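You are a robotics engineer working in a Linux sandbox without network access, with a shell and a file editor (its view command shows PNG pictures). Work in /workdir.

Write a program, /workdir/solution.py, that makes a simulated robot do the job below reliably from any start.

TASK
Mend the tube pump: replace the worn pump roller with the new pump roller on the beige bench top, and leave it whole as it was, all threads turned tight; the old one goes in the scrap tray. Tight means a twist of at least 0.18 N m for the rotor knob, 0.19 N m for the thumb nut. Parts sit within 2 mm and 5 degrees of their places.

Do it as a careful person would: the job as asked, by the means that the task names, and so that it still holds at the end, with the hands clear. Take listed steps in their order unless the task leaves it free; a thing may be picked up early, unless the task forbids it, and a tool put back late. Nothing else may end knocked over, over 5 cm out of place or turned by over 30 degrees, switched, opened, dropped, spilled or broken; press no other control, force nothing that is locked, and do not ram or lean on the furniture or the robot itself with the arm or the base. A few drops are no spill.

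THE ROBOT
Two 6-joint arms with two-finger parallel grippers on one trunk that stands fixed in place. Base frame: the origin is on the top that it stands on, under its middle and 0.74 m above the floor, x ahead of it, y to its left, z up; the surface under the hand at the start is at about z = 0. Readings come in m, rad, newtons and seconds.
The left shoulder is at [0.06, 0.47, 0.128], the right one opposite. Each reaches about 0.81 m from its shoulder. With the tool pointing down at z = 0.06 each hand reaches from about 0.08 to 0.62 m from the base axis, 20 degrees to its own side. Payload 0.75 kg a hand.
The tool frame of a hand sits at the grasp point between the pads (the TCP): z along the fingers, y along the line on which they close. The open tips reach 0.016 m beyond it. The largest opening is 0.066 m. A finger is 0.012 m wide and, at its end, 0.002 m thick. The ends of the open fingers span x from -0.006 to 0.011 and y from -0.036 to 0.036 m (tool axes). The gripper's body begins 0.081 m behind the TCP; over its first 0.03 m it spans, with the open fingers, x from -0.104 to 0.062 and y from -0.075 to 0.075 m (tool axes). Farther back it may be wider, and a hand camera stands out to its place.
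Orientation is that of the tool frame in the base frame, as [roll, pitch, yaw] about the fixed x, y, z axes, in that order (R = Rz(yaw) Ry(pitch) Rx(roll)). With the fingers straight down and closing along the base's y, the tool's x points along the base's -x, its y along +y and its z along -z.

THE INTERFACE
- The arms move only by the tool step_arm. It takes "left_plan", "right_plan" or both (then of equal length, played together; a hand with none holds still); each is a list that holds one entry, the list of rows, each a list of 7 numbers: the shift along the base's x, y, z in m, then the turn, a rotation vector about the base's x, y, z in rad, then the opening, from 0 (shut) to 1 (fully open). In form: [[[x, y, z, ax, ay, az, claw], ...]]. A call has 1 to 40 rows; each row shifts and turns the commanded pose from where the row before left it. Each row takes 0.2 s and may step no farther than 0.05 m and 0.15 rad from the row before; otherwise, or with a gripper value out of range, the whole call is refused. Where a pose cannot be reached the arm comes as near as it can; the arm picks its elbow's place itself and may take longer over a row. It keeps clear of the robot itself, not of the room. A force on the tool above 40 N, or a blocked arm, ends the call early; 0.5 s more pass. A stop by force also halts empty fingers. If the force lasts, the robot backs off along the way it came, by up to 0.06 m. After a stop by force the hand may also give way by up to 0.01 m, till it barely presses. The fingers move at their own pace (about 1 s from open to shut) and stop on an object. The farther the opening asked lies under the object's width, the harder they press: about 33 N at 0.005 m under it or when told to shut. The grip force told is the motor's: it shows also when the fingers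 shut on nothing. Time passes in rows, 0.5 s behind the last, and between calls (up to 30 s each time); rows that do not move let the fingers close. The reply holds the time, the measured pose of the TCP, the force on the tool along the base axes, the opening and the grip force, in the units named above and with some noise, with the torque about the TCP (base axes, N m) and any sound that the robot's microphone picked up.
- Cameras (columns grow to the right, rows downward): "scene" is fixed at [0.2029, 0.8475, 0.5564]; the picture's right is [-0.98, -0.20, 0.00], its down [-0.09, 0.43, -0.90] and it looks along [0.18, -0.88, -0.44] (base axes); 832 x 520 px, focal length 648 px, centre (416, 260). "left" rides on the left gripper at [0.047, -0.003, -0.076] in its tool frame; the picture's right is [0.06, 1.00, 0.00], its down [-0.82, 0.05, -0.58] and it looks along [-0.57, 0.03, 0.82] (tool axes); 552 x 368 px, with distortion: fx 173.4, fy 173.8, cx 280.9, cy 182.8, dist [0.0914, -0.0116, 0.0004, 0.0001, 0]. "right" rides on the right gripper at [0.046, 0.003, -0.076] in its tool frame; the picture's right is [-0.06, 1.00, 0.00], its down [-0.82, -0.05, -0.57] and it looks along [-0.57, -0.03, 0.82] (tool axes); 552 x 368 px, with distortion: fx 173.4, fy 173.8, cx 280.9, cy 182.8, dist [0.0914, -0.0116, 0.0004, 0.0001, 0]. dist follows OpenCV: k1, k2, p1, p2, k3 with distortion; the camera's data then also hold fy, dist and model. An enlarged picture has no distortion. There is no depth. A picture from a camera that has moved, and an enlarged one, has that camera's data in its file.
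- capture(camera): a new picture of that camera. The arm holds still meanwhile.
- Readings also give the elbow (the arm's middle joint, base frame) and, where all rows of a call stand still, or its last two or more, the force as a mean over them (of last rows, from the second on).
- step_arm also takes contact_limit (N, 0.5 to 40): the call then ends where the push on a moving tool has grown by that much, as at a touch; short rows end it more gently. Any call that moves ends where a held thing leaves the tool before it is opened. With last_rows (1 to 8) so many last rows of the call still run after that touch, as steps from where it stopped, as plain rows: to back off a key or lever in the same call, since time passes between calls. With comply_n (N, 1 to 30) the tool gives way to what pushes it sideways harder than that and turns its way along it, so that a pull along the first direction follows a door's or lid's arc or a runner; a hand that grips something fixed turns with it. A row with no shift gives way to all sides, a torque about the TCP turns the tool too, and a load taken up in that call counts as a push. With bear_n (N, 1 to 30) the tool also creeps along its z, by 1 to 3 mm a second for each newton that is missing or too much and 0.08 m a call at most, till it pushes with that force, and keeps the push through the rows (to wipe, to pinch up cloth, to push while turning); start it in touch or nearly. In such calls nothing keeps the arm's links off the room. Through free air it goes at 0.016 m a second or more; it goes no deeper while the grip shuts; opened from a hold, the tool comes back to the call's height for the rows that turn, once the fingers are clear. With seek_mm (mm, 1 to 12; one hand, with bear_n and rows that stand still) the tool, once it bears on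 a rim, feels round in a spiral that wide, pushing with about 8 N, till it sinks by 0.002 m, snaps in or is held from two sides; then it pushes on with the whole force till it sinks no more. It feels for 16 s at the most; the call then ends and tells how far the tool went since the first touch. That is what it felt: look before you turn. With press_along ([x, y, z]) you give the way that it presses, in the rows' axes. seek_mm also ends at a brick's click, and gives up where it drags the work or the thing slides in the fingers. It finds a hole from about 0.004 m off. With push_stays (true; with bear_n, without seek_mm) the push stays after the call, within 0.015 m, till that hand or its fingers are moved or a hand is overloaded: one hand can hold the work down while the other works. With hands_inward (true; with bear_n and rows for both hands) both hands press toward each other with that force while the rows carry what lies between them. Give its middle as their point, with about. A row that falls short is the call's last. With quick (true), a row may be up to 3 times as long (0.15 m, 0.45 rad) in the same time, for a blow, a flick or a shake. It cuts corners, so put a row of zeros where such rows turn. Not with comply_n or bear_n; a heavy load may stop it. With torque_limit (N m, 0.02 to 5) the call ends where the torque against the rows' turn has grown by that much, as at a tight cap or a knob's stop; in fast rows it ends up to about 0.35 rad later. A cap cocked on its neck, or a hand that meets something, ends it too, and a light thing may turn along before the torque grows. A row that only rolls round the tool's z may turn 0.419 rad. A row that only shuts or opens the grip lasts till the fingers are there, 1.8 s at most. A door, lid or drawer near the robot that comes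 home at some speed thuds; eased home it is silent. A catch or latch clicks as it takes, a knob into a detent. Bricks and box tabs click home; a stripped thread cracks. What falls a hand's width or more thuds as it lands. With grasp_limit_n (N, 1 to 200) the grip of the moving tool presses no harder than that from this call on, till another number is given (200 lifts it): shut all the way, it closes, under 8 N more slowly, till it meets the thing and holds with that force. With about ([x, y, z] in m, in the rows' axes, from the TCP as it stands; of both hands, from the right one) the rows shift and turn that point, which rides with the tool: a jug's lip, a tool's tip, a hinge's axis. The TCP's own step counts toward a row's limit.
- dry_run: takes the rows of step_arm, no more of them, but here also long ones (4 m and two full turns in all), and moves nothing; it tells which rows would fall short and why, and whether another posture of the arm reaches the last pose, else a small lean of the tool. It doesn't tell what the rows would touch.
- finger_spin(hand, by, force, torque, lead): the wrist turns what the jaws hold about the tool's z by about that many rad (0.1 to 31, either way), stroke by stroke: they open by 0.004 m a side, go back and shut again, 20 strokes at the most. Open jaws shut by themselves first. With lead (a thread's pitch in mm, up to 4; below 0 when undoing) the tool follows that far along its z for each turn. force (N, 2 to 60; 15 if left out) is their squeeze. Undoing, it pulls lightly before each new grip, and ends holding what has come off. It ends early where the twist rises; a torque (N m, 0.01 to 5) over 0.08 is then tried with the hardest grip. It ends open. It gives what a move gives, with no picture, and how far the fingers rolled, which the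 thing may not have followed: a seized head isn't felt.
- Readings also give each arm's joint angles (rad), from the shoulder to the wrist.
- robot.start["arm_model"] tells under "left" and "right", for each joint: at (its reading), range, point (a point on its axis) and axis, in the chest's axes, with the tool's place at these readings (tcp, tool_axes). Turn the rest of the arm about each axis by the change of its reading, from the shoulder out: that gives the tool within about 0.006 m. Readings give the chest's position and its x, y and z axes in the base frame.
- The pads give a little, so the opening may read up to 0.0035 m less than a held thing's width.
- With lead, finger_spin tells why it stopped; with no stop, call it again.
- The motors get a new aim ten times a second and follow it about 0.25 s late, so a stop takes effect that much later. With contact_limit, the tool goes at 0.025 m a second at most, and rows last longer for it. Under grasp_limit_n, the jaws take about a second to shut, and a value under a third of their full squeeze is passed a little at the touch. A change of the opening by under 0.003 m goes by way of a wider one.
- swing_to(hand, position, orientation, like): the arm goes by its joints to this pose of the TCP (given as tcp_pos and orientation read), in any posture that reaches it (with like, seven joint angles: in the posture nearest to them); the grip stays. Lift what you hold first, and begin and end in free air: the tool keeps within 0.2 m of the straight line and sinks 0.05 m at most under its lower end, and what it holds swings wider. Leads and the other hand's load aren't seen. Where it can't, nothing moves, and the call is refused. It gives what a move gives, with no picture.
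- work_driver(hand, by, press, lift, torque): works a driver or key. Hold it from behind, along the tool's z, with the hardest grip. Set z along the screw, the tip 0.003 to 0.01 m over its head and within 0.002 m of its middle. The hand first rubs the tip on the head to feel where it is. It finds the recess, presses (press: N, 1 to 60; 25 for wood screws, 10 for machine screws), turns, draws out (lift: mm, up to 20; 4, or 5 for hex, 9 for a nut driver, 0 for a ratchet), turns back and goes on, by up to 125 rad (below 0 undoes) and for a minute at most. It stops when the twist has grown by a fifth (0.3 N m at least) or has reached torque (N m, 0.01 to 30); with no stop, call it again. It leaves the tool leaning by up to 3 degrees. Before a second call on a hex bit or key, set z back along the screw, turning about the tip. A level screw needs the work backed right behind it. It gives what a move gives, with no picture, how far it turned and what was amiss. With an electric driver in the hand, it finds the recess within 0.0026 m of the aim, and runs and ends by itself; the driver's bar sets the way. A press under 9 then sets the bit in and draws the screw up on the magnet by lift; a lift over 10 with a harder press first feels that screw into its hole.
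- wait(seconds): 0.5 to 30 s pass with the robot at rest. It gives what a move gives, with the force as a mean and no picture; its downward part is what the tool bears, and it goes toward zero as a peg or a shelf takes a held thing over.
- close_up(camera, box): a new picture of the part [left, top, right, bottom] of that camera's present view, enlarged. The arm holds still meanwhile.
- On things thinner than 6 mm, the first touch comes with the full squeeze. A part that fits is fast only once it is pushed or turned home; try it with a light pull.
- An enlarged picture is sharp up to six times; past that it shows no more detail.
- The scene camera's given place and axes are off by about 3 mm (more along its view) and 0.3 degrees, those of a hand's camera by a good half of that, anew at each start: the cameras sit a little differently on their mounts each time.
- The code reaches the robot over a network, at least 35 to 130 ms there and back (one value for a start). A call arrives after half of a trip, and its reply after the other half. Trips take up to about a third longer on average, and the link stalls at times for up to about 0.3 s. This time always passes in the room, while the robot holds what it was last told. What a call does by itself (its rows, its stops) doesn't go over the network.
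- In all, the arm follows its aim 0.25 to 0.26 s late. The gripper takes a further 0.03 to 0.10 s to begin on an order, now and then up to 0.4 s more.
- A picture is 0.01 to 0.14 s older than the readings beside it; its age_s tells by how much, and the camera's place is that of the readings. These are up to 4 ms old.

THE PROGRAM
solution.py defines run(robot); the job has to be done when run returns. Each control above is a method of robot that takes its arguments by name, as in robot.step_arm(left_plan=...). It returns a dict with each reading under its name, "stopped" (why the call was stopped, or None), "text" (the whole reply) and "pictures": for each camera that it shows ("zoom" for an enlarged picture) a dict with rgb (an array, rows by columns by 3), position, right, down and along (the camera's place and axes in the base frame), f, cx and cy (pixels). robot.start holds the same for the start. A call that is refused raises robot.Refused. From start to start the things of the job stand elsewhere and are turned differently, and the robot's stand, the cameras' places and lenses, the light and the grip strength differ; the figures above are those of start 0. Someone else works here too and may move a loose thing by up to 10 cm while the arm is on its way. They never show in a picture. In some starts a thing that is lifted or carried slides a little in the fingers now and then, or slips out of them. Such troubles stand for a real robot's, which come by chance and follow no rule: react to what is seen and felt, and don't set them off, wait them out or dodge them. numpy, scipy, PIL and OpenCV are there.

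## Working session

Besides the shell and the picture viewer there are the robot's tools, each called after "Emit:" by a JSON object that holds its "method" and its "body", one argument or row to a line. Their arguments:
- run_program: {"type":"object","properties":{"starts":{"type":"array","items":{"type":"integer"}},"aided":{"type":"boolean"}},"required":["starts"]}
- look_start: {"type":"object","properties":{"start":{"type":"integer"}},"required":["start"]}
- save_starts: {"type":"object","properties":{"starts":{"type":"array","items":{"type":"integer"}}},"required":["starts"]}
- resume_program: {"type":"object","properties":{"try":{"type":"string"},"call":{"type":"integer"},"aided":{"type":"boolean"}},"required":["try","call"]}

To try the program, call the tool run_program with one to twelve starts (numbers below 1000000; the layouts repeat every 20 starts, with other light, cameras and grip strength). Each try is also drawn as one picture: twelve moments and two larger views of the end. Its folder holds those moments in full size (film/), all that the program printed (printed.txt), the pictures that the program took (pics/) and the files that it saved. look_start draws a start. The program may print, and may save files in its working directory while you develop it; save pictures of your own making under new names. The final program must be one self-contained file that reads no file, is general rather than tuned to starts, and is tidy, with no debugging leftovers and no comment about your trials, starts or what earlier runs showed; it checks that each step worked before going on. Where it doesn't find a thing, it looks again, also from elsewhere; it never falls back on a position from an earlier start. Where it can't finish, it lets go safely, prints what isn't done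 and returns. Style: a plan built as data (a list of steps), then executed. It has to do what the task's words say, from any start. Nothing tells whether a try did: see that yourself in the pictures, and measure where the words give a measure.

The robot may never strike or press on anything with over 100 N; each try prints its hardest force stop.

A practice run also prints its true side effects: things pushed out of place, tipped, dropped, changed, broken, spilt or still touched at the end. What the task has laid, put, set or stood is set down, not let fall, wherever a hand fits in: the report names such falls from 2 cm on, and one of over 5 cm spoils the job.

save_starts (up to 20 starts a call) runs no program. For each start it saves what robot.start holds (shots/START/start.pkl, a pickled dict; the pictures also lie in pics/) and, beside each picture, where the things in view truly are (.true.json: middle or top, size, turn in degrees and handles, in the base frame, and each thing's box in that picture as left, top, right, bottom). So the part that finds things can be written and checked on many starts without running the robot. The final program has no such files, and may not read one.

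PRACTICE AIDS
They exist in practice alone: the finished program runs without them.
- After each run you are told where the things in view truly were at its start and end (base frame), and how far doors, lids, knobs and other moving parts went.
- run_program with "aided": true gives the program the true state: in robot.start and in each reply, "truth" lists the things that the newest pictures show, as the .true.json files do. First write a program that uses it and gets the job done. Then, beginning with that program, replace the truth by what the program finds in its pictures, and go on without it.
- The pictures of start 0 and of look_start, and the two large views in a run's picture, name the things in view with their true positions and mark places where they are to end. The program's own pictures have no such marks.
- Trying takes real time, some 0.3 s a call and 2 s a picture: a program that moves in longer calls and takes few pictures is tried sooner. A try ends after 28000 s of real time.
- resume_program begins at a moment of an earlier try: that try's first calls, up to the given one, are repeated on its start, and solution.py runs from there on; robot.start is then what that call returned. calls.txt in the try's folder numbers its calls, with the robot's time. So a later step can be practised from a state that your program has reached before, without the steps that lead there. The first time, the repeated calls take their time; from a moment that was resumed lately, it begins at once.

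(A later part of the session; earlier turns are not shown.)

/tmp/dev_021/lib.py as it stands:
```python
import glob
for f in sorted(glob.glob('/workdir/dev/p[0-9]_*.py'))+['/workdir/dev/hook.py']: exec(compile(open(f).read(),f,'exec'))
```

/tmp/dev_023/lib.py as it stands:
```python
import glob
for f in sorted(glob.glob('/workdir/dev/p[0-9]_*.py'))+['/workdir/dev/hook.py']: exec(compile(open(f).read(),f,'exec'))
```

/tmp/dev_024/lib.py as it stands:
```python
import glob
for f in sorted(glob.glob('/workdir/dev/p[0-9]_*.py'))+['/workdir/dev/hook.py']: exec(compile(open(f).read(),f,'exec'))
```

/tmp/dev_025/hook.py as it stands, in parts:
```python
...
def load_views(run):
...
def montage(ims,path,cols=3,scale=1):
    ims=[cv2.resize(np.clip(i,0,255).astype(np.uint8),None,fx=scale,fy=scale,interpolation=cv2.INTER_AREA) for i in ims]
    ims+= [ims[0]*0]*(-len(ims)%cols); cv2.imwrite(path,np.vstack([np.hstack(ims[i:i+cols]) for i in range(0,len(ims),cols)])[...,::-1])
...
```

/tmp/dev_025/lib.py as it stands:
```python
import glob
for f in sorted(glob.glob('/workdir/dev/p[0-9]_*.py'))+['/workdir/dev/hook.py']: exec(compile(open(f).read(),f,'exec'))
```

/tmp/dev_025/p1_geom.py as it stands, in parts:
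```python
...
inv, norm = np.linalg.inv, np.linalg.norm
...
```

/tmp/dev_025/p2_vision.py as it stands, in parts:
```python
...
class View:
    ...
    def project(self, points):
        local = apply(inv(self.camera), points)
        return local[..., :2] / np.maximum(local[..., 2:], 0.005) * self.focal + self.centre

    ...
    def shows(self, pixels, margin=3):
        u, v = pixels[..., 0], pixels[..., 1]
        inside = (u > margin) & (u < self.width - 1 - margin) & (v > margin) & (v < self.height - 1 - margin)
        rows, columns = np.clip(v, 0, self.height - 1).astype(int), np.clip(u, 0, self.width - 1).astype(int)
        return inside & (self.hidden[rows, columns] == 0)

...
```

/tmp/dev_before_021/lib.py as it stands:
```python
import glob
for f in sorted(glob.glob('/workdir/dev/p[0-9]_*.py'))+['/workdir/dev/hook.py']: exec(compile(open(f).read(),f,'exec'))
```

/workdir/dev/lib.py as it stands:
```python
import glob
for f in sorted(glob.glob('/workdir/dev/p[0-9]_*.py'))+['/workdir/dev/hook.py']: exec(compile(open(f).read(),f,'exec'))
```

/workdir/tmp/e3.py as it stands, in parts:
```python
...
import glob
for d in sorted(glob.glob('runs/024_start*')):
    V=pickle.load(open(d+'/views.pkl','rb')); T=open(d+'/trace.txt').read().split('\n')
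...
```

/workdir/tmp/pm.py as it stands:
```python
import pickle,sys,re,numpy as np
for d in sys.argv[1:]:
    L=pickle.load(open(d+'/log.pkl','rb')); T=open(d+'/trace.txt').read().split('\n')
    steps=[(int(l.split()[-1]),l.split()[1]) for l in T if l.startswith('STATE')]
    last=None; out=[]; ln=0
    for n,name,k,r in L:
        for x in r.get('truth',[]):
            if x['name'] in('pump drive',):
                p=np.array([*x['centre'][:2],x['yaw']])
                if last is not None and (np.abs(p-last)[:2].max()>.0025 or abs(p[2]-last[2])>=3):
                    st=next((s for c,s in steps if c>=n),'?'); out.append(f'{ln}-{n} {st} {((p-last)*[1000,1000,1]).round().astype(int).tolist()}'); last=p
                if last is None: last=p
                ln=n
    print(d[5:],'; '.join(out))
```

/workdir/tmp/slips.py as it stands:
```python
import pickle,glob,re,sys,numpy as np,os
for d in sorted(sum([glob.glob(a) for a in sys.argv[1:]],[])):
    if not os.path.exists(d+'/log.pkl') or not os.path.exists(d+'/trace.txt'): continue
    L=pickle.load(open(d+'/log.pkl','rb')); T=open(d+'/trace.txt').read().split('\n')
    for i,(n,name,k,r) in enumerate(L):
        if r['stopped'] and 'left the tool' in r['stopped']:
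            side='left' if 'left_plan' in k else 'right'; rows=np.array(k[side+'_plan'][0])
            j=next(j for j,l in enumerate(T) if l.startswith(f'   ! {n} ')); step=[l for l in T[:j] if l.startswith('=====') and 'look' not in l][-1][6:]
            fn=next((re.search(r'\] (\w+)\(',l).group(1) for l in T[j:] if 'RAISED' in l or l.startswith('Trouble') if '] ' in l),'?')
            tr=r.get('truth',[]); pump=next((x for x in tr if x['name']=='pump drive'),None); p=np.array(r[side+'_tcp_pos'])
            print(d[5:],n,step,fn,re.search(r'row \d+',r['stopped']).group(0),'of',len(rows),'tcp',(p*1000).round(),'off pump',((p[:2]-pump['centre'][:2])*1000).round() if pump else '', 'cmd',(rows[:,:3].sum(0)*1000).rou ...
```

Emit:
{"method": "run_program", "body": {
  "starts": [44,45,46,49,50,52,56,58,40,43,48,51],
  "aided": true
}}

```text
start 44: the program ran to its end; ended at 989 s after 664 calls; force stops 0; side effects: none; picture: runs/025_start44/film.png
truly, at the start (base frame, m): pump roller middle [0.123, 0.098, 0.011], turned 138.0 degrees; pump roller middle [0.329, 0.016, 0.087], turned -90.0 degrees; rotor disc middle [0.32, 0.0, 0.105], turned -90.0 degrees; pump guard middle [0.32, 0.0, 0.124], turned -90.0 degrees; rotor knob middle [0.32, 0.0, 0.122], turned -90.0 degrees; thumb nut middle [0.32, 0.05, 0.134], turned -90.0 degrees; thumb nut middle [0.32, -0.05, 0.134], turned -90.0 degrees; worn pump roller middle [0.301, 0.0, 0.087], turned -90.0 degrees; pump scrap top [0.243, -0.187, 0.004], turned -71.0 degrees; pump drive middle [0.32, 0.0, 0.06], turned -90.0 degrees; scrap tray middle [0.243, -0.187, 0.014], turned -71.0 degrees; leaflet middle [0.517, 0.004, 0.133], turned -90.0 degrees
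truly, at the end (base frame, m): pump roller middle [0.302, 0.0, 0.087], turned -145.0 degrees; pump roller middle [0.329, -0.016, 0.087], turned -90.0 degrees; pump roller middle [0.329, 0.016, 0.087], turned -90.0 degrees; rotor disc middle [0.199, -0.128, 0.014], turned 112.0 degrees; pump guard middle [0.392, -0.328, 0.017], turned -167.0 degrees; rotor knob middle [0.35, -0.145, 0.01], turned -137.0 degrees; thumb nut middle [0.311, 0.14, 0.022], turned 158.0 degrees; thumb nut middle [0.18, -0.067, 0.022], turned -112.0 degrees; worn pump roller middle [0.242, -0.187, 0.015], turned -56.0 degrees; pump scrap top [0.244, -0.189, 0.004], turned -71.0 degrees; pinion middle [0.28, -0.46, 0.011], turned -88.0 degrees; scrap tray middle [0.244, -0.189, 0.014], turned -71.0 degrees; clamp finger middle [0.4, -0.5, 0.018], turned -96.0 degrees
calls | 664 | t | 989 | Trouble: staged drop of the disc | Trouble: the disc was not found within reach | Trouble: the disc was not found within reach | Trouble: the disc was not found within reach | Trouble: the disc was not found within reach | Trouble: the disc was not found within reach | Not done: put on disc; put on knob; tighten knob; put on guard; put on left nut; tighten left nut; put on righ

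start 45: the program ran to its end; ended at 1027 s after 592 calls; force stops 0; side effects: none; picture: runs/025_start45/film.png
truly, at the start (base frame, m): pump roller middle [0.285, 0.039, 0.011], turned 176.0 degrees; pump roller middle [0.209, 0.097, 0.087], turned -135.0 degrees; rotor disc middle [0.191, 0.092, 0.105], turned -135.0 degrees; pump guard middle [0.191, 0.092, 0.124], turned -135.0 degrees; rotor knob middle [0.191, 0.092, 0.122], turned -135.0 degrees; thumb nut middle [0.226, 0.127, 0.134], turned -135.0 degrees; thumb nut middle [0.156, 0.057, 0.134], turned -135.0 degrees; worn pump roller middle [0.178, 0.105, 0.087], turned -135.0 degrees; pump scrap top [0.026, -0.132, 0.004], turned -143.0 degrees; pump drive middle [0.191, 0.092, 0.06], turned -135.0 degrees; leaflet middle [0.43, -0.011, 0.133], turned -133.0 degrees; leaflet middle [0.577, -0.294, 0.133], turned 45.0 degrees; clamp finger middle [0.581, -0.595, 0.018], turned 45.0 degrees
truly, at the end (base frame, m): pump roller middle [0.287, 0.051, 0.009], turned 162.0 degrees; pump roller middle [0.186, 0.074, 0.087], turned -135.0 degrees; pump roller middle [0.209, 0.097, 0.087], turned -135.0 degrees; rotor disc middle [0.389, 0.243, 0.007], turned -39.0 degrees; pump guard middle [0.289, 0.346, 0.017], turned -138.0 degrees; rotor knob middle [0.178, 0.256, 0.01], turned 154.0 degrees; thumb nut middle [0.096, 0.192, 0.022], turned 166.0 degrees; thumb nut middle [0.298, 0.193, 0.022], turned 148.0 degrees; worn pump roller middle [0.026, -0.128, 0.015], turned -130.0 degrees; pump scrap top [0.026, -0.132, 0.004], turned -143.0 degrees; pump drive middle [0.191, 0.092, 0.06], turned -135.0 degrees; scrap tray middle [0.026, -0.132, 0.014], turned -143.0 degrees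; clamp finger middle [-0.106, -0.318, 0.018], turned -141.0 degrees
calls | 592 | t | 1027 | Trouble: the left arm stopped: stopped in row 9 (left hand): the held thing left the tool; the commanded pose  | Trouble: the new roller was not found within reach | Trouble: the new roller was not found within reach | Trouble: the new roller was not found within reach | Trouble: the new roller was not found within reach | Trouble: the new roller was not found within reach | Not done: put on new roller; put on disc; put on knob; tighten knob; put on guard; put on left nut; tighten le

start 46: the program ran to its end; ended at 2111 s after 1579 calls; force stops 0; side effects: none; picture: runs/025_start46/film.png
truly, at the start (base frame, m): pump roller middle [0.336, 0.129, 0.011], turned -48.0 degrees; pump roller middle [0.379, -0.016, 0.087], turned -90.0 degrees; pump roller middle [0.379, 0.016, 0.087], turned -90.0 degrees; rotor disc middle [0.37, 0.0, 0.105], turned -90.0 degrees; pump guard middle [0.37, 0.0, 0.124], turned -90.0 degrees; rotor knob middle [0.37, 0.0, 0.122], turned -90.0 degrees; thumb nut middle [0.37, 0.05, 0.134], turned -90.0 degrees; thumb nut middle [0.37, -0.05, 0.134], turned -90.0 degrees; worn pump roller middle [0.351, 0.0, 0.087], turned -90.0 degrees; pump scrap top [0.328, -0.194, 0.004], turned -95.0 degrees; pump drive middle [0.37, 0.0, 0.06], turned -90.0 degrees; scrap tray middle [0.328, -0.194, 0.014], turned -95.0 degrees; leaflet middle [0.6, 0.02, 0.133], turned -85.0 degrees; pinion middle [0.33, -0.46, 0.011], turned -88.0 degrees
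truly, at the end (base frame, m): pump roller middle [0.356, 0.004, 0.087], turned 58.0 degrees; pump roller middle [0.385, -0.009, 0.087], turned -85.0 degrees; pump roller middle [0.382, 0.023, 0.087], turned -85.0 degrees; rotor disc middle [0.374, 0.006, 0.105], turned -85.0 degrees; pump guard middle [0.374, 0.006, 0.124], turned -85.0 degrees; rotor knob middle [0.374, 0.006, 0.122], turned -75.0 degrees; thumb nut middle [0.37, 0.056, 0.134], turned 5.0 degrees; thumb nut middle [0.378, -0.044, 0.134], turned -66.0 degrees; worn pump roller middle [0.325, -0.197, 0.015], turned -64.0 degrees; pump scrap top [0.328, -0.194, 0.004], turned -95.0 degrees; pinion middle [0.33, -0.46, 0.011], turned -88.0 degrees; scrap tray middle [0.328, -0.194, 0.014], turned -95.0 degrees
calls | 1578 | t | 2111 | Trouble: the left arm stopped: stopped in row 12 (left hand): the held thing left the tool; the commanded pose | Trouble: staged drop of the knob | Trouble: the knob does not go on | Trouble: the knob does not get tight on its seat | Trouble: staged drop of the right nut | Trouble: the right nut is not where it was | The pump is mended.

start 49: the program ran to its end; ended at 1290 s after 926 calls; force stops 0; side effects: none; picture: runs/025_start49/film.png
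truly, at the start (base frame, m): pump roller middle [0.213, 0.203, 0.011], turned -107.0 degrees; pump roller middle [0.329, 0.034, 0.087], turned -90.0 degrees; rotor disc middle [0.32, 0.05, 0.105], turned -90.0 degrees; pump guard middle [0.32, 0.05, 0.124], turned -90.0 degrees; rotor knob middle [0.32, 0.05, 0.122], turned -90.0 degrees; thumb nut middle [0.32, 0.1, 0.134], turned -90.0 degrees; thumb nut middle [0.32, 0.0, 0.134], turned -90.0 degrees; worn pump roller middle [0.302, 0.05, 0.087], turned -90.0 degrees; pump scrap top [0.462, -0.148, 0.004], turned -100.0 degrees; pump drive middle [0.32, 0.05, 0.06], turned -90.0 degrees; leaflet middle [0.549, 0.153, 0.133], turned -93.0 degrees; scrap tray middle [0.462, -0.148, 0.014], turned -100.0 degrees; pinion middle [0.28, -0.41, 0.011], turned -88.0 degrees
truly, at the end (base frame, m): pump roller middle [0.304, 0.053, 0.087], turned -45.0 degrees; pump roller middle [0.332, 0.038, 0.087], turned -89.0 degrees; rotor disc middle [0.323, 0.053, 0.105], turned -89.0 degrees; pump guard middle [0.323, 0.054, 0.124], turned -89.0 degrees; rotor knob middle [0.323, 0.053, 0.122], turned 92.0 degrees; thumb nut middle [0.322, 0.103, 0.134], turned -17.0 degrees; thumb nut middle [0.324, 0.003, 0.134], turned -13.0 degrees; worn pump roller middle [0.462, -0.146, 0.015], turned -98.0 degrees; pump scrap top [0.462, -0.147, 0.004], turned -100.0 degrees; pinion middle [0.28, -0.41, 0.011], turned -88.0 degrees; clamp finger middle [0.4, -0.45, 0.018], turned -96.0 degrees; pump drive middle [0.323, 0.053, 0.06], turned -89.0 degrees
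calls | 926 | t | 1290 | Trouble: staged drop of the disc | Trouble: staged drop of the knob | The pump is mended.

start 50: the program ran to its end; ended at 1437 s after 1012 calls; force stops 0; side effects: none; picture: runs/025_start50/film.png
truly, at the start (base frame, m): pump roller middle [0.23, 0.203, 0.011], turned -136.0 degrees; pump roller middle [0.379, -0.016, 0.087], turned -90.0 degrees; pump roller middle [0.379, 0.016, 0.087], turned -90.0 degrees; rotor disc middle [0.37, 0.0, 0.105], turned -90.0 degrees; pump guard middle [0.37, 0.0, 0.124], turned -90.0 degrees; rotor knob middle [0.37, 0.0, 0.122], turned -90.0 degrees; thumb nut middle [0.37, 0.05, 0.134], turned -90.0 degrees; thumb nut middle [0.37, -0.05, 0.134], turned -90.0 degrees; worn pump roller middle [0.351, 0.0, 0.087], turned -90.0 degrees; pump scrap top [0.336, -0.172, 0.004], turned -53.0 degrees; scrap tray middle [0.336, -0.172, 0.014], turned -53.0 degrees; pump drive middle [0.37, 0.0, 0.06], turned -90.0 degrees; leaflet middle [0.556, 0.106, 0.133], turned -91.0 degrees; pinion middle [0.33, -0.46, 0.011], turned -88.0 degrees
truly, at the end (base frame, m): pump roller middle [0.345, 0.004, 0.087], turned 140.0 degrees; pump roller middle [0.374, -0.009, 0.087], turned -85.0 degrees; pump roller middle [0.371, 0.023, 0.087], turned -85.0 degrees; rotor disc middle [0.363, 0.006, 0.105], turned -85.0 degrees; pump guard middle [0.363, 0.006, 0.124], turned -85.0 degrees; rotor knob middle [0.363, 0.006, 0.122], turned 167.0 degrees; thumb nut middle [0.358, 0.056, 0.134], turned -6.0 degrees; thumb nut middle [0.368, -0.044, 0.134], turned -11.0 degrees; worn pump roller middle [0.338, -0.174, 0.015], turned -25.0 degrees; pump scrap top [0.336, -0.172, 0.004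], turned -53.0 degrees; scrap tray middle [0.336, -0.172, 0.014], turned -53.0 degrees
calls | 1012 | t | 1437 | Trouble: the hand has strayed from the left nut | Trouble: staged drop of the new roller | Trouble: staged drop of the knob | The pump is mended.

start 52: the program ran to its end; ended at 1328 s after 853 calls; force stops 0; side effects: none; picture: runs/025_start52/film.png
truly, at the start (base frame, m): pump roller middle [0.156, 0.159, 0.011], turned -167.0 degrees; pump roller middle [0.279, 0.034, 0.087], turned -90.0 degrees; rotor disc middle [0.27, 0.05, 0.105], turned -90.0 degrees; pump guard middle [0.27, 0.05, 0.124], turned -90.0 degrees; rotor knob middle [0.27, 0.05, 0.122], turned -90.0 degrees; thumb nut middle [0.27, 0.1, 0.134], turned -90.0 degrees; thumb nut middle [0.27, 0.0, 0.134], turned -90.0 degrees; worn pump roller middle [0.252, 0.05, 0.087], turned -90.0 degrees; pump scrap top [0.19, -0.139, 0.004], turned -53.0 degrees; leaflet middle [0.495, 0.19, 0.133], turned -85.0 degrees; pump drive middle [0.27, 0.05, 0.06], turned -90.0 degrees; scrap tray middle [0.19, -0.139, 0.014], turned -53.0 degrees; pinion middle [0.23, -0.41, 0.011], turned -88.0 degrees
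truly, at the end (base frame, m): pump roller middle [0.251, 0.05, 0.087], turned -110.0 degrees; pump roller middle [0.279, 0.034, 0.087], turned -90.0 degrees; rotor disc middle [0.27, 0.05, 0.105], turned -90.0 degrees; pump guard middle [0.336, 0.227, 0.017], turned 8.0 degrees; rotor knob middle [0.27, 0.05, 0.122], turned -152.0 degrees; thumb nut middle [0.12, 0.281, 0.011], turned -76.0 degrees; thumb nut middle [0.298, -0.094, 0.022], turned -127.0 degrees; worn pump roller middle [0.19, -0.145, 0.015], turned -36.0 degrees; pump scrap top [0.19, -0.138, 0.004], turned -53.0 degrees; pinion middle [0.23, -0.41, 0.011], turned -88.0 degrees; clamp finger middle [0.35, -0.45, 0.018], turned -96.0 degrees; scrap tray middle [0.19, -0.138, 0.014], turned -53.0 degrees; pump drive middle [0.27, 0.05, 0.06], turned -90.0 degrees; leaflet middle [0.496, 0.19, 0.133], turned -85.0 degrees
calls | 853 | t | 1328 | Trouble: staged drop of the knob | Trouble: staged drop of the guard | Trouble: the guard was not found within reach | Trouble: the guard was not found within reach | Trouble: the guard was not found within reach | Trouble: the guard was not found within reach | Trouble: the guard was not found within reach | Not done: put on guard; put on left nut; tighten left nut; put on right nut; tighten right nut; stand clear

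start 56: the program ran to its end; ended at 1011 s after 688 calls; force stops 0; side effects: none; picture: runs/025_start56/film.png
truly, at the start (base frame, m): pump roller middle [0.427, 0.114, 0.011], turned 60.0 degrees; rotor disc middle [0.37, 0.0, 0.105], turned -90.0 degrees; pump guard middle [0.37, 0.0, 0.124], turned -90.0 degrees; rotor knob middle [0.37, 0.0, 0.122], turned -90.0 degrees; thumb nut middle [0.37, 0.05, 0.134], turned -90.0 degrees; thumb nut middle [0.37, -0.05, 0.134], turned -90.0 degrees; worn pump roller middle [0.351, 0.0, 0.087], turned -90.0 degrees; pump scrap top [0.38, -0.155, 0.004], turned -108.0 degrees; pump drive middle [0.37, 0.0, 0.06], turned -90.0 degrees; scrap tray middle [0.38, -0.155, 0.014], turned -108.0 degrees; leaflet middle [0.591, 0.082, 0.133], turned -91.0 degrees
truly, at the end (base frame, m): pump roller middle [0.352, 0.0, 0.087], turned -29.0 degrees; pump roller middle [0.379, -0.016, 0.087], turned -90.0 degrees; pump roller middle [0.379, 0.016, 0.087], turned -90.0 degrees; rotor disc middle [0.359, -0.106, 0.035], turned 9.0 degrees; pump guard middle [0.196, -0.236, 0.017], turned 27.0 degrees; rotor knob middle [0.156, -0.064, 0.01], turned -179.0 degrees; thumb nut middle [0.316, 0.149, 0.022], turned -128.0 degrees; thumb nut middle [0.237, -0.094, 0.022], turned -127.0 degrees; worn pump roller middle [0.381, -0.154, 0.015], turned -77.0 degrees; pump scrap top [0.38, -0.155, 0.004], turned -108.0 degrees; pinion middle [0.33, -0.46, 0.011], turned -88.0 degrees; scrap tray middle [0.38, -0.155, 0.014], turned -108.0 degrees
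calls | 685 | t | 1011 | Trouble: staged drop of the disc | Trouble: the disc was not found within reach | Trouble: the disc was not found within reach | Trouble: the disc was not found within reach | Trouble: the disc was not found within reach | Trouble: the disc was not found within reach | Not done: put on disc; put on knob; tighten knob; put on guard; put on left nut; tighten left nut; put on righ

start 58: the program ran to its end; ended at 1597 s after 1103 calls; force stops 0; side effects: none; picture: runs/025_start58/film.png
truly, at the start (base frame, m): pump roller middle [0.272, 0.177, 0.011], turned 57.0 degrees; pump roller middle [0.379, 0.066, 0.087], turned -90.0 degrees; rotor disc middle [0.37, 0.05, 0.105], turned -90.0 degrees; pump guard middle [0.37, 0.05, 0.124], turned -90.0 degrees; rotor knob middle [0.37, 0.05, 0.122], turned -90.0 degrees; thumb nut middle [0.37, 0.1, 0.134], turned -90.0 degrees; thumb nut middle [0.37, 0.0, 0.134], turned -90.0 degrees; worn pump roller middle [0.351, 0.05, 0.087], turned -90.0 degrees; pump scrap top [0.404, -0.157, 0.004], turned -109.0 degrees; pump drive middle [0.37, 0.05, 0.06], turned -90.0 degrees; scrap tray middle [0.404, -0.157, 0.014], turned -109.0 degrees; leaflet middle [0.586, 0.063, 0.133], turned -93.0 degrees; pinion middle [0.33, -0.41, 0.011], turned -88.0 degrees
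truly, at the end (base frame, m): pump roller middle [0.35, 0.052, 0.087], turned 83.0 degrees; pump roller middle [0.377, 0.068, 0.087], turned -90.0 degrees; rotor disc middle [0.368, 0.052, 0.105], turned -90.0 degrees; pump guard middle [0.368, 0.052, 0.124], turned -90.0 degrees; rotor knob middle [0.368, 0.052, 0.122], turned 78.0 degrees; thumb nut middle [0.368, 0.102, 0.134], turned -22.0 degrees; thumb nut middle [0.368, 0.002, 0.134], turned -8.0 degrees; worn pump roller middle [0.406, -0.156, 0.015], turned 41.0 degrees; pump scrap top [0.404, -0.157, 0.004], turned -109.0 degrees; pinion middle [0.33, -0.41, 0.011], turned -88.0 degrees; clamp finger middle [0.45, -0.45, 0.018], turned -96.0 degrees; scrap tray middle [0.404, -0.157, 0.014], turned -109.0 degrees
calls | 1101 | t | 1597 | Trouble: staged drop of the new roller | Trouble: staged drop of the knob | The pump is mended.

start 40: the program ran to its end; ended at 1423 s after 994 calls; force stops 0; side effects: none; picture: runs/025_start40/film.png
truly, at the start (base frame, m): pump roller middle [0.416, -0.091, 0.011], turned 25.0 degrees; pump roller middle [0.329, 0.034, 0.087], turned -90.0 degrees; rotor disc middle [0.32, 0.05, 0.105], turned -90.0 degrees; pump guard middle [0.32, 0.05, 0.124], turned -90.0 degrees; rotor knob middle [0.32, 0.05, 0.122], turned -90.0 degrees; thumb nut middle [0.32, 0.1, 0.134], turned -90.0 degrees; thumb nut middle [0.32, 0.0, 0.134], turned -90.0 degrees; worn pump roller middle [0.302, 0.05, 0.087], turned -90.0 degrees; pump scrap top [0.279, -0.145, 0.004], turned -84.0 degrees; pump drive middle [0.32, 0.05, 0.06], turned -90.0 degrees; scrap tray middle [0.279, -0.145, 0.014], turned -84.0 degrees; leaflet middle [0.529, 0.193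, 0.133], turned -99.0 degrees; pinion middle [0.28, -0.41, 0.011], turned -88.0 degrees
truly, at the end (base frame, m): pump roller middle [0.301, 0.05, 0.087], turned -5.0 degrees; pump roller middle [0.329, 0.034, 0.087], turned -90.0 degrees; rotor disc middle [0.32, 0.05, 0.105], turned -90.0 degrees; pump guard middle [0.32, 0.05, 0.124], turned -90.0 degrees; rotor knob middle [0.32, 0.05, 0.122], turned -145.0 degrees; thumb nut middle [0.32, 0.1, 0.134], turned -15.0 degrees; thumb nut middle [0.32, 0.0, 0.134], turned -42.0 degrees; worn pump roller middle [0.279, -0.145, 0.015], turned -115.0 degrees; pump scrap top [0.279, -0.145, 0.004], turned -84.0 degrees; pinion middle [0.28, -0.41, 0.011], turned -88.0 degrees; scrap tray middle [0.279, -0.145, 0.014], turned -84.0 degrees; clamp finger middle [0.4, -0.45, 0.018], turned -96.0 degrees; pump drive middle [0.32, 0.05, 0.06], turned -90.0 degrees
calls | 993 | t | 1423 | Trouble: staged drop of the knob | Trouble: staged drop of the guard | Trouble: the left arm stopped: stopped in row 6 (left hand): the held thing left the tool; the commanded pose  | The pump is mended.

start 43: the program ran to its end; ended at 1404 s after 1002 calls; force stops 0; side effects: none; picture: runs/025_start43/film.png
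truly, at the start (base frame, m): pump roller middle [0.116, 0.02, 0.011], turned 171.0 degrees; pump roller middle [0.329, 0.034, 0.087], turned -90.0 degrees; rotor disc middle [0.32, 0.05, 0.105], turned -90.0 degrees; pump guard middle [0.32, 0.05, 0.124], turned -90.0 degrees; rotor knob middle [0.32, 0.05, 0.122], turned -90.0 degrees; thumb nut middle [0.32, 0.1, 0.134], turned -90.0 degrees; thumb nut middle [0.32, 0.0, 0.134], turned -90.0 degrees; worn pump roller middle [0.302, 0.05, 0.087], turned -90.0 degrees; pump scrap top [0.47, -0.157, 0.004], turned -75.0 degrees; pump drive middle [0.32, 0.05, 0.06], turned -90.0 degrees; scrap tray middle [0.47, -0.157, 0.014], turned -75.0 degrees; leaflet middle [0.527, 0.187, 0.133], turned -83.0 degrees; pinion middle [0.28, -0.41, 0.011], turned -88.0 degrees
truly, at the end (base frame, m): pump roller middle [0.302, 0.049, 0.087], turned 62.0 degrees; pump roller middle [0.329, 0.033, 0.087], turned -91.0 degrees; rotor disc middle [0.32, 0.049, 0.105], turned -91.0 degrees; pump guard middle [0.321, 0.048, 0.124], turned -91.0 degrees; rotor knob middle [0.32, 0.049, 0.122], turned 147.0 degrees; thumb nut middle [0.321, 0.099, 0.134], turned -56.0 degrees; thumb nut middle [0.32, -0.001, 0.134], turned -35.0 degrees; worn pump roller middle [0.473, -0.152, 0.015], turned -76.0 degrees; pinion middle [0.28, -0.41, 0.011], turned -88.0 degrees; clamp finger middle [0.4, -0.45, 0.018], turned -96.0 degrees; pump drive middle [0.32, 0.049, 0.06], turned -91.0 degrees
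calls | 1002 | t | 1404 | Trouble: staged drop of the new roller | Trouble: staged drop of the knob | The pump is mended.

start 48: the program ran to its end; ended at 1453 s after 1028 calls; force stops 0; side effects: none; picture: runs/025_start48/film.png
truly, at the start (base frame, m): pump roller middle [0.279, 0.242, 0.011], turned 77.0 degrees; pump roller middle [0.279, -0.016, 0.087], turned -90.0 degrees; rotor disc middle [0.27, 0.0, 0.105], turned -90.0 degrees; pump guard middle [0.27, 0.0, 0.124], turned -90.0 degrees; rotor knob middle [0.27, 0.0, 0.122], turned -90.0 degrees; thumb nut middle [0.27, 0.05, 0.134], turned -90.0 degrees; thumb nut middle [0.27, -0.05, 0.134], turned -90.0 degrees; worn pump roller middle [0.251, 0.0, 0.087], turned -90.0 degrees; pump scrap top [0.355, -0.248, 0.004], turned -87.0 degrees; pump drive middle [0.27, 0.0, 0.06], turned -90.0 degrees; leaflet middle [0.477, 0.07, 0.133], turned -93.0 degrees; scrap tray middle [0.355, -0.248, 0.014], turned -87.0 degrees; pinion middle [0.23, -0.46, 0.011], turned -88.0 degrees; clamp finger middle [0.35, -0.5, 0.018], turned -96.0 degrees
truly, at the end (base frame, m): pump roller middle [0.258, 0.001, 0.087], turned -148.0 degrees; pump roller middle [0.286, -0.014, 0.087], turned -88.0 degrees; rotor disc middle [0.276, 0.002, 0.105], turned -89.0 degrees; pump guard middle [0.277, 0.002, 0.124], turned -88.0 degrees; rotor knob middle [0.277, 0.002, 0.122], turned 135.0 degrees; thumb nut middle [0.275, 0.052, 0.134], turned -14.0 degrees; thumb nut middle [0.278, -0.048, 0.134], turned -10.0 degrees; worn pump roller middle [0.354, -0.245, 0.015], turned -74.0 degrees; pump scrap top [0.355, -0.248, 0.004], turned -87.0 degrees; pinion middle [0.23, -0.46, 0.011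], turned -88.0 degrees; scrap tray middle [0.355, -0.248, 0.014], turned -87.0 degrees
calls | 1028 | t | 1453 | Trouble: the pump is not where it was | Trouble: staged drop of the new roller | Trouble: staged drop of the knob | The pump is mended.

start 51: the program ran to its end; ended at 1037 s after 668 calls; force stops 0; side effects: none; picture: runs/025_start51/film.png
truly, at the start (base frame, m): pump roller middle [0.286, 0.18, 0.011], turned -93.0 degrees; pump roller middle [0.279, 0.066, 0.087], turned -90.0 degrees; rotor disc middle [0.27, 0.05, 0.105], turned -90.0 degrees; pump guard middle [0.27, 0.05, 0.124], turned -90.0 degrees; rotor knob middle [0.27, 0.05, 0.122], turned -90.0 degrees; thumb nut middle [0.27, 0.1, 0.134], turned -90.0 degrees; thumb nut middle [0.27, 0.0, 0.134], turned -90.0 degrees; worn pump roller middle [0.252, 0.05, 0.087], turned -90.0 degrees; pump scrap top [0.251, -0.214, 0.004], turned -117.0 degrees; pump drive middle [0.27, 0.05, 0.06], turned -90.0 degrees; leaflet middle [0.49, 0.164, 0.133], turned -90.0 degrees; scrap tray middle [0.251, -0.214, 0.014], turned -117.0 degrees; pinion middle [0.23, -0.41, 0.011], turned -88.0 degrees
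truly, at the end (base frame, m): pump roller middle [0.252, 0.05, 0.087], turned -43.0 degrees; pump roller middle [0.28, 0.034, 0.087], turned -90.0 degrees; pump roller middle [0.28, 0.066, 0.087], turned -90.0 degrees; rotor disc middle [0.177, 0.113, 0.007], turned -85.0 degrees; pump guard middle [0.173, 0.253, 0.017], turned -155.0 degrees; rotor knob middle [0.325, 0.263, 0.01], turned -123.0 degrees; thumb nut middle [0.132, 0.117, 0.022], turned -170.0 degrees; thumb nut middle [0.168, -0.085, 0.022], turned -119.0 degrees; worn pump roller middle [0.253, -0.21, 0.015], turned -100.0 degrees; pump scrap top [0.251, -0.214, 0.004], turned -117.0 degrees; pinion middle [0.23, -0.41, 0.011], turned -88.0 degrees; scrap tray middle [0.251, -0.214, 0.014], turned -117.0 degrees; clamp finger middle [0.35, -0.45, 0.018], turned -96.0 degrees; pump drive middle [0.27, 0.05, 0.06], turned -90.0 degrees
calls | 668 | t | 1037 | Trouble: staged drop of the disc | Trouble: the disc was not found within reach | Trouble: the disc was not found within reach | Trouble: the disc was not found within reach | Trouble: the disc was not found within reach | Trouble: the disc was not found within reach | Not done: put on disc; put on knob; tighten knob; put on guard; put on left nut; tighten left nut; put on righ
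```

```bash
cd /workdir
cat > tmp/f5.py <<'E'
exec(open('/workdir/dev/lib.py').read())
import sys
ims=[]
for s,name in ((44,'rotor disc'),(56,'rotor disc'),(51,'rotor disc'),(52,'pump guard'),(45,'pump roller')):
    V=load_views(f'runs/025_start{s}')
    t=[x for x in V[-1].truth if x['name']==name and x['centre'][2]<.06] or [x for v in V[::-1] for x in v.truth if x['name']==name and x['centre'][2]<.06]
    t=t[0]; print(s,t)
    c=np.array(t['centre']); best=[]
    for v in V[-17:]:
        p=v.project(c[None])
        if v.shows(p,20)[0]: best.append((v.focal/norm(c-v.camera[:3,3]),v,p[0]))
    best.sort(key=lambda b:-b[0])
    for sc,v,p in best[:3]:
        h=int(sc*.09); M=np.array([[200/h,0,276-p[0]*200/h],[0,200/h,186-p[1]*200/h]]); ims.append(cv2.warpAffine(v.rgb,M,(552,372),flags=cv2.INTER_CUBIC))
montage(ims,'tmp/a.png',3,.75)
E
python3 tmp/f5.py; for s in 44 56 51 52 45; do echo == $s; grep -v "^      v" runs/025_start$s/trace.txt | tail -16 | cut -c1-150 | head -13; done
```

```text
44 {'name': 'rotor disc', 'centre': [0.199, -0.128, 0.014], 'size': [0.054, 0.054, 0.013], 'yaw': 112.0, 'tilt': 146, 'foot_top_z': [-0.007, 0.035]}
56 {'name': 'rotor disc', 'centre': [0.359, -0.106, 0.035], 'size': [0.054, 0.054, 0.013], 'yaw': 9.0, 'tilt': 0, 'foot_top_z': [0.028, 0.041]}
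51 {'name': 'rotor disc', 'centre': [0.177, 0.113, 0.007], 'size': [0.054, 0.054, 0.013], 'yaw': -85.0, 'tilt': 180, 'foot_top_z': [0.0, 0.013]}
52 {'name': 'pump guard', 'centre': [0.336, 0.227, 0.017], 'size': [0.124, 0.08, 0.034], 'yaw': 8.0, 'tilt': 180, 'foot_top_z': [0.0, 0.034]}
45 {'name': 'pump roller', 'centre': [0.287, 0.051, 0.009], 'size': [0.018, 0.018, 0.022], 'yaw': 162.0, 'tilt': 90, 'foot_top_z': [-0.002, 0.02]}
== 44
[646-648 t963] find(guard) 
[649-650 t965] sight(right knob) True F[-2.0, -3.0, -2.0] gap 65.9
[648-650 t965] find(knob) 
[651-652 t968] sight(right disc) False F[0.0, 2.0, 1.0] gap 65.9
[654-655 t974] sight(left disc) False F[-1.0, 2.0, -2.0] gap 65.7
[657-658 t980] sight(right disc) False F[-0.0, -1.0, -2.0] gap 65.9
[650-658 t980] find(disc) 
[659-660 t983] sight(right worn roller) True F[2.0, 2.0, 2.0] gap 65.9
[658-660 t983] find(worn roller) 
[612-660 t983] look_round() 
STATE look_round_ call 660
===== put_on disc
[660-660 t983] pick(disc) RAISED Trouble the disc was not found within reach
== 56
[668-669 t988] sight(right knob) True F[-0.0, -1.0, -2.0] gap 65.9
[667-669 t988] find(knob) 
[670-671 t990] sight(right disc) False F[-1.0, -3.0, -1.0] gap 65.9
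[672-673 t993] sight(right disc) False F[2.0, 3.0, 2.0] gap 65.9
[675-676 t998] sight(left disc) False F[-1.0, 1.0, -1.0] gap 66.0
[678-679 t1003] sight(right disc) False F[-1.0, -1.0, -3.0] gap 65.9
[669-679 t1003] find(disc) 
[680-681 t1006] sight(right worn roller) True F[1.0, 2.0, 2.0] gap 65.9
[679-681 t1006] find(worn roller) 
[631-681 t1006] look_round() 
STATE look_round_ call 681
===== put_on disc
[681-681 t1006] pick(disc) RAISED Trouble the disc was not found within reach
== 51
[650-651 t1005] sight(left knob) True F[-1.0, -0.0, -2.0] gap 66.2
[649-651 t1005] find(knob) 
[652-653 t1008] sight(left disc) False F[-1.0, 1.0, -1.0] gap 66.2
[654-655 t1011] sight(left disc) False F[1.0, -2.0, 2.0] gap 66.2
[657-658 t1018] sight(right disc) False F[-1.0, -1.0, -1.0] gap 66.2
[660-661 t1024] sight(left disc) False F[-1.0, 2.0, -2.0] gap 66.2
[651-661 t1024] find(disc) 
[663-664 t1032] sight(right worn roller) True F[-0.0, -1.0, -1.0] gap 66.2
[661-664 t1032] find(worn roller) 
[612-664 t1032] look_round() 
STATE look_round_ call 664
===== put_on disc
[664-664 t1032] pick(disc) RAISED Trouble the disc was not found within reach
== 52
===== look_round
[839-840 t1304] sight(left left nut) True F[-0.0, 1.0, -2.0] gap 65.9
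[837-840 t1304] find(left nut) 
[842-843 t1310] sight(right right nut) True F[0.0, -1.0, -1.0] gap 66.0
[840-843 t1310] find(right nut) 
[845-846 t1316] sight(left guard) False F[-2.0, 1.0, -2.0] gap 65.9
[843-846 t1316] find(guard) 
[848-849 t1322] sight(right worn roller) True F[-0.0, -2.0, -1.0] gap 66.0
[846-849 t1322] find(worn roller) 
[809-849 t1322] look_round() 
STATE look_round_ call 849
===== put_on guard
[849-849 t1322] pick(guard) RAISED Trouble the guard was not found within reach
== 45
[580-582 t984] find(disc) 
[584-585 t990] sight(right worn roller) True F[-0.0, -1.0, -2.0] gap 66.3
[582-585 t990] find(worn roller) 
[587-588 t997] sight(left new roller) True F[-2.0, 3.0, -2.0] gap 66.2
[585-588 t997] find(new roller) 
[541-588 t997] look_round() 
STATE look_round_ call 588
===== put_on new roller
[588-588 t997] best_grip(new roller) 14.9764 left [-11.6, 3.1, 12.0] tilt [55.3, -14.8] yaw 165.0
[588-588 t997] best_grip(new roller) 16.3407 left [11.6, 3.1, 12.0] tilt [-55.3, -14.8] yaw -165.0
[588-588 t997] best_grip(new roller) 14.9764 left [-11.6, 3.1, 12.0] tilt [55.3, -14.8] yaw 165.0
[588-588 t997] pick(new roller) RAISED Trouble the new roller was not found within reach
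[588-588 t997] stand_up(new roller) RAISED Trouble the new roller was not found within reach
```

View /workdir/tmp/a.png

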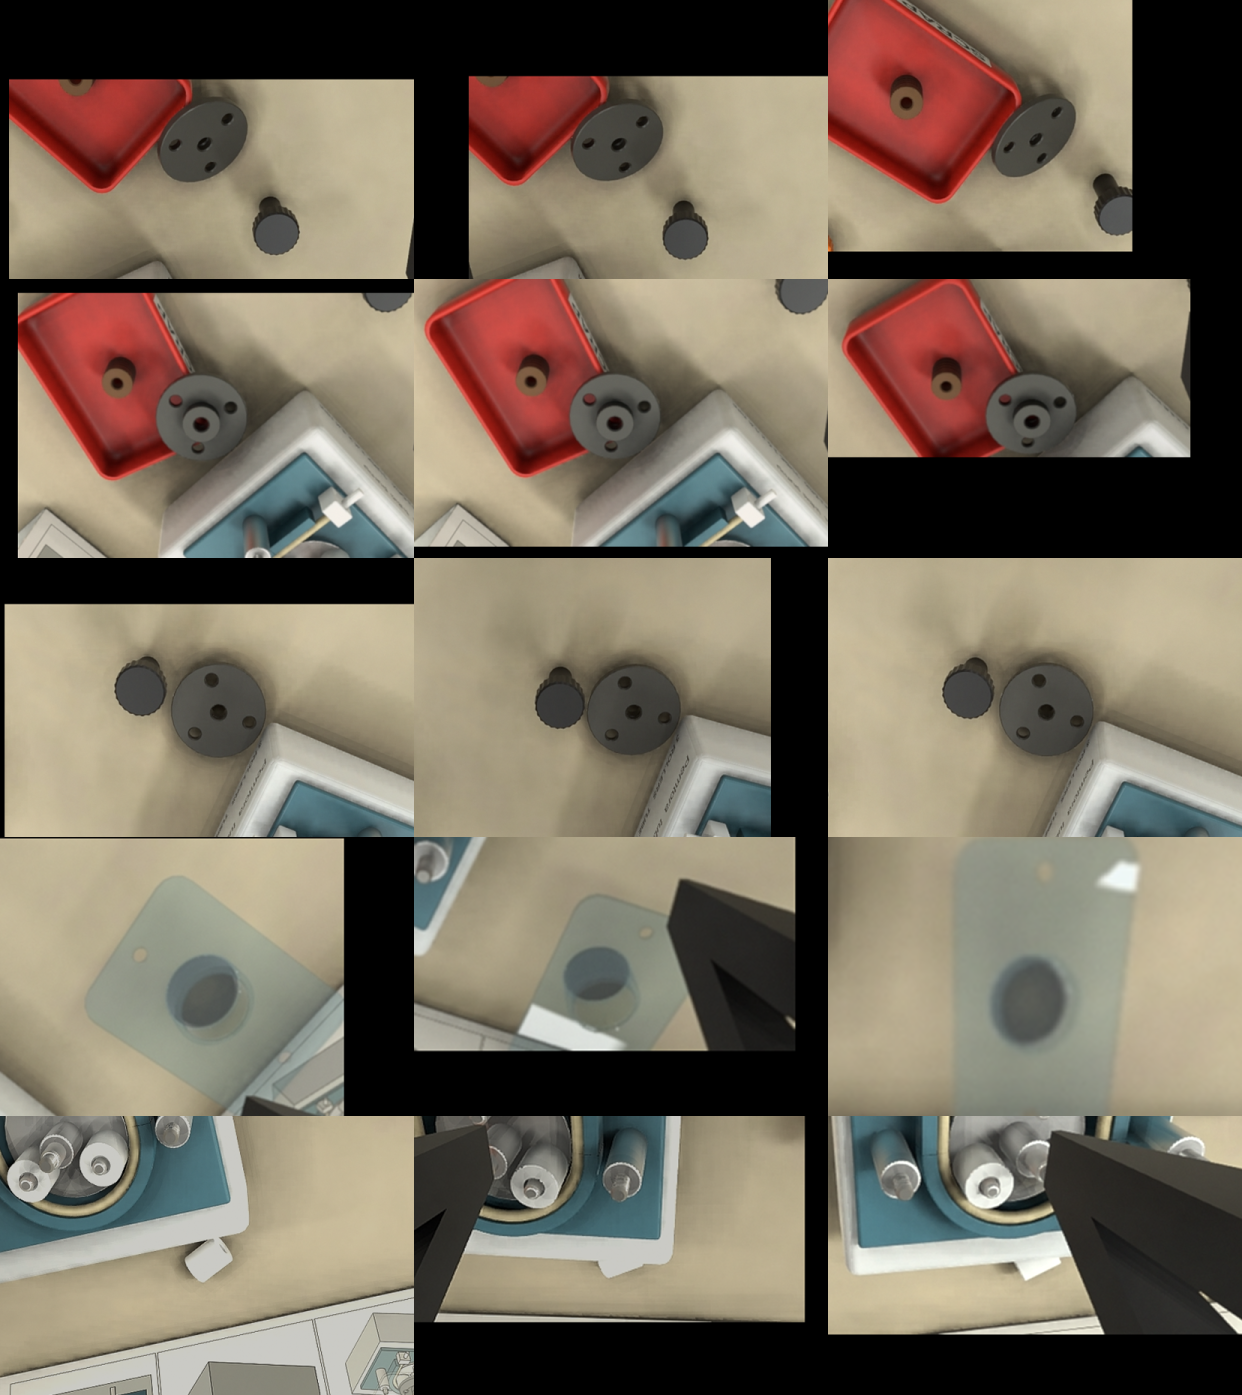

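```bash
cd /workdir && grep -H "mount moved" runs/025*/trace.txt | sed 's/runs.025_//; s/.trace.txt: *mount moved//' | tr '\n' ' '; echo; python3 tmp/pm.py runs/025_start*; python3 tmp/e3.py 2>/dev/null | head -0; sed -i 's/024_start/025_start/' tmp/e3.py; python3 tmp/e3.py; python3 tmp/slips.py 'runs/025*'
```

```text
start40 [1.0, -0.5, 0.0] start43 [0.4, -0.8, 0.0] start43 [0.2, -0.1, 0.0] start44 [1.6, -0.4, 0.0] start44 [-0.1, 0.4, 0.0] start45 [-0.5, -1.2, 0.0] start46 [0.1, 1.1, 0.0] start46 [0.8, -0.4, 0.0] start48 [0.8, 0.4, 0.0] start48 [0.0, -0.7, 0.0] start49 [1.0, 0.6, 0.0] start49 [0.2, -0.8, 0.0] start50 [1.3, 0.8, 0.0] start50 [0.4, -0.8, 0.0] start51 [1.2, -0.9, 0.0] start51 [-0.1, -0.2, 0.0] start52 [-0.5, -1.6, 0.0] start52 [0.4, 1.1, 0.0] start56 [-0.7, -0.3, 0.0] start56 [0.8, 0.3, 0.0] start58 [1.0, 0.3, 0.0] 
025_start40 
025_start43 
025_start44 
025_start45 
025_start46 962-963 look_round_ [2, 3, 2]; 1261-1262 tighten_left_nut [2, 3, 3]
025_start48 277-278 take_off_knob [4, 5, 5]; 1000-1001 tighten_right_nut [2, -3, -3]
025_start49 63-64 take_off_left_nut [2, 3, 3]; 364-365 put_on_new_roller [0, 0, -3]
025_start50 59-60 look_round_ [-6, 4, 5]
025_start51 
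025_start52 
025_start56 
025_start58 272-273 take_off_knob [2, 3, 2]; 1090-1091 tighten_right_nut [-3, -1, -1]
025_start40 | left bias [0.0, 0.1] res 0.11 w 11.7
025_start43 | left bias [-0.1, 0.2] res 0.12 w 6.0 | right bias [0.2, -0.4] res 0.12 w 1.9
025_start44 | left bias [-1.9, -8.9] res 0.12 w 0.0 | right bias [13.9, 8.8] res 0.09 w 0.0
025_start45 | left bias [-0.1, -0.1] res 0.10 w 2.9
025_start46 | left bias [-0.3, -0.0] res 0.19 w 7.9 | right bias [0.4, 0.0] res 0.10 w 2.2
025_start48 | left bias [-0.1, -0.1] res 0.12 w 7.4 | right bias [12.2, 4.3] res 0.08 w 0.0
025_start49 | left bias [0.0, -0.1] res 0.13 w 4.9 | right bias [0.3, -0.4] res 0.09 w 1.8
025_start50 | left bias [-0.1, 0.2] res 0.13 w 5.9 | right bias [0.3, -0.1] res 0.11 w 2.2
025_start51 | left bias [-0.1, 0.4] res 0.11 w 2.1 | right bias [23.0, -14.4] res 0.11 w 0.0
025_start52 | left bias [-0.2, -0.5] res 0.15 w 7.0 | right bias [-15.8, -5.6] res 0.13 w 0.0
025_start56 | left bias [1.5, -43.1] res 0.11 w 0.0 | right bias [-1.0, 0.4] res 0.12 w 3.1
025_start58 | left bias [-0.2, -0.2] res 0.14 w 7.8
025_start40 820 put_on right nut set_down row 6 of 6 tcp [214. 169.  64.] off pump [-106.  119.] cmd [  -4.    5. -158.]
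025_start45 329 put_on new roller insert row 9 of 29 tcp [276.  45. 170.] off pump [ 85. -47.] cmd [-100.   62.  113.]
025_start46 209 take_off guard insert row 12 of 12 tcp [370. 266. 187.] off pump [ -1. 264.] cmd [ -3. 269.  18.]
```

```bash
cd /workdir && grep -n -B14 "^Trouble: the pump is not" runs/025_start48/trace.txt | cut -c1-170; echo; grep -n -B14 "^Trouble: the hand has strayed" runs/025_start50/trace.txt | cut -c1-190
```

```text
7-[0-34 t50] look_round() 
8-STATE look_round_ call 34
9-===== take_off left nut
10-[34-34 t50] best_grip(left nut) 0.1284 left [0.0, 0.0, 40.0] tilt [0.0, 0.0] yaw -120.0
11-      v15 fit_pump 0.30/74 moved [-0.5, -0.5, -0.4] [-0.0, -0.0, -0.0]
12-      v16 fit_pump 0.50/106 moved [1.3, -0.6, 0.2] [-0.0, -0.0, -0.0]
13-      v17 fit_pump 0.34/117 moved [-1.5, -1.0, -0.1] [0.0, -0.0, 0.0]
14-[36-42 t60] true_up(left left nut)  F[-0.0, -1.0, -0.0] gap 37.0
15-      mount moved [0.8, 0.4, 0.0]
16-      v18 fit_pump 0.64/172 moved [0.6, 1.3, 0.1] [-0.1, 0.0, 0.0]
17-    turn left -5.70 True turns 0.90 twist -0.02 at [-1.7, 0.2, 5.9] F[0.0, 0.0, -0.0] gap 24.1
18-      v19 fit_pump 0.03/8 moved [-0.3, -0.2, 0.1] [0.0, -0.0, 0.0]
19-[46-51 t75] unscrew(left left nut) RAISED Trouble the pump is not where it was F[1.0, -2.0, 1.0] gap 36.4
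20-[34-51 t75] pick(left nut) RAISED Trouble the pump is not where it was
21:Trouble: the pump is not where it was

7-[0-34 t53] look_round() 
8-STATE look_round_ call 34
9-===== take_off left nut
10-[34-34 t53] best_grip(left nut) 0.2241 left [0.0, 0.0, 40.0] tilt [0.0, 0.0] yaw -120.0
11-      v15 fit_pump 0.73/187 moved [-1.4, -0.2, 0.2] [0.0, -0.1, 0.2]
12-      v16 fit_pump 0.75/169 moved [2.4, -1.2, -0.5] [0.0, 0.1, -0.2]
13-      v17 fit_pump 0.60/170 moved [-2.3, -1.3, 0.8] [0.2, -0.1, -0.1]
14-[36-42 t63] true_up(left left nut)  F[-2.0, 3.0, -1.0] gap 37.0
15-      mount moved [1.3, 0.8, 0.0]
16-      v18 fit_pump 0.70/190 moved [0.3, 1.1, 0.1] [-0.1, 0.1, 0.1]
17-    turn left -5.69 True turns 0.90 twist -0.02 at [-0.7, 0.3, 0.9] F[0.0, -0.0, -6.0] gap 23.1
18-      v19 fit_pump 0.38/121 moved [0.2, -0.3, -0.1] [0.1, 0.0, 0.2]
19-[47-58 t83] unscrew(left left nut) RAISED Trouble the hand has strayed from the left nut F[0.0, 3.0, -6.0] gap 37.6
20-[34-58 t83] pick(left nut) RAISED Trouble the hand has strayed from the left nut
21:Trouble: the hand has strayed from the left nut
```

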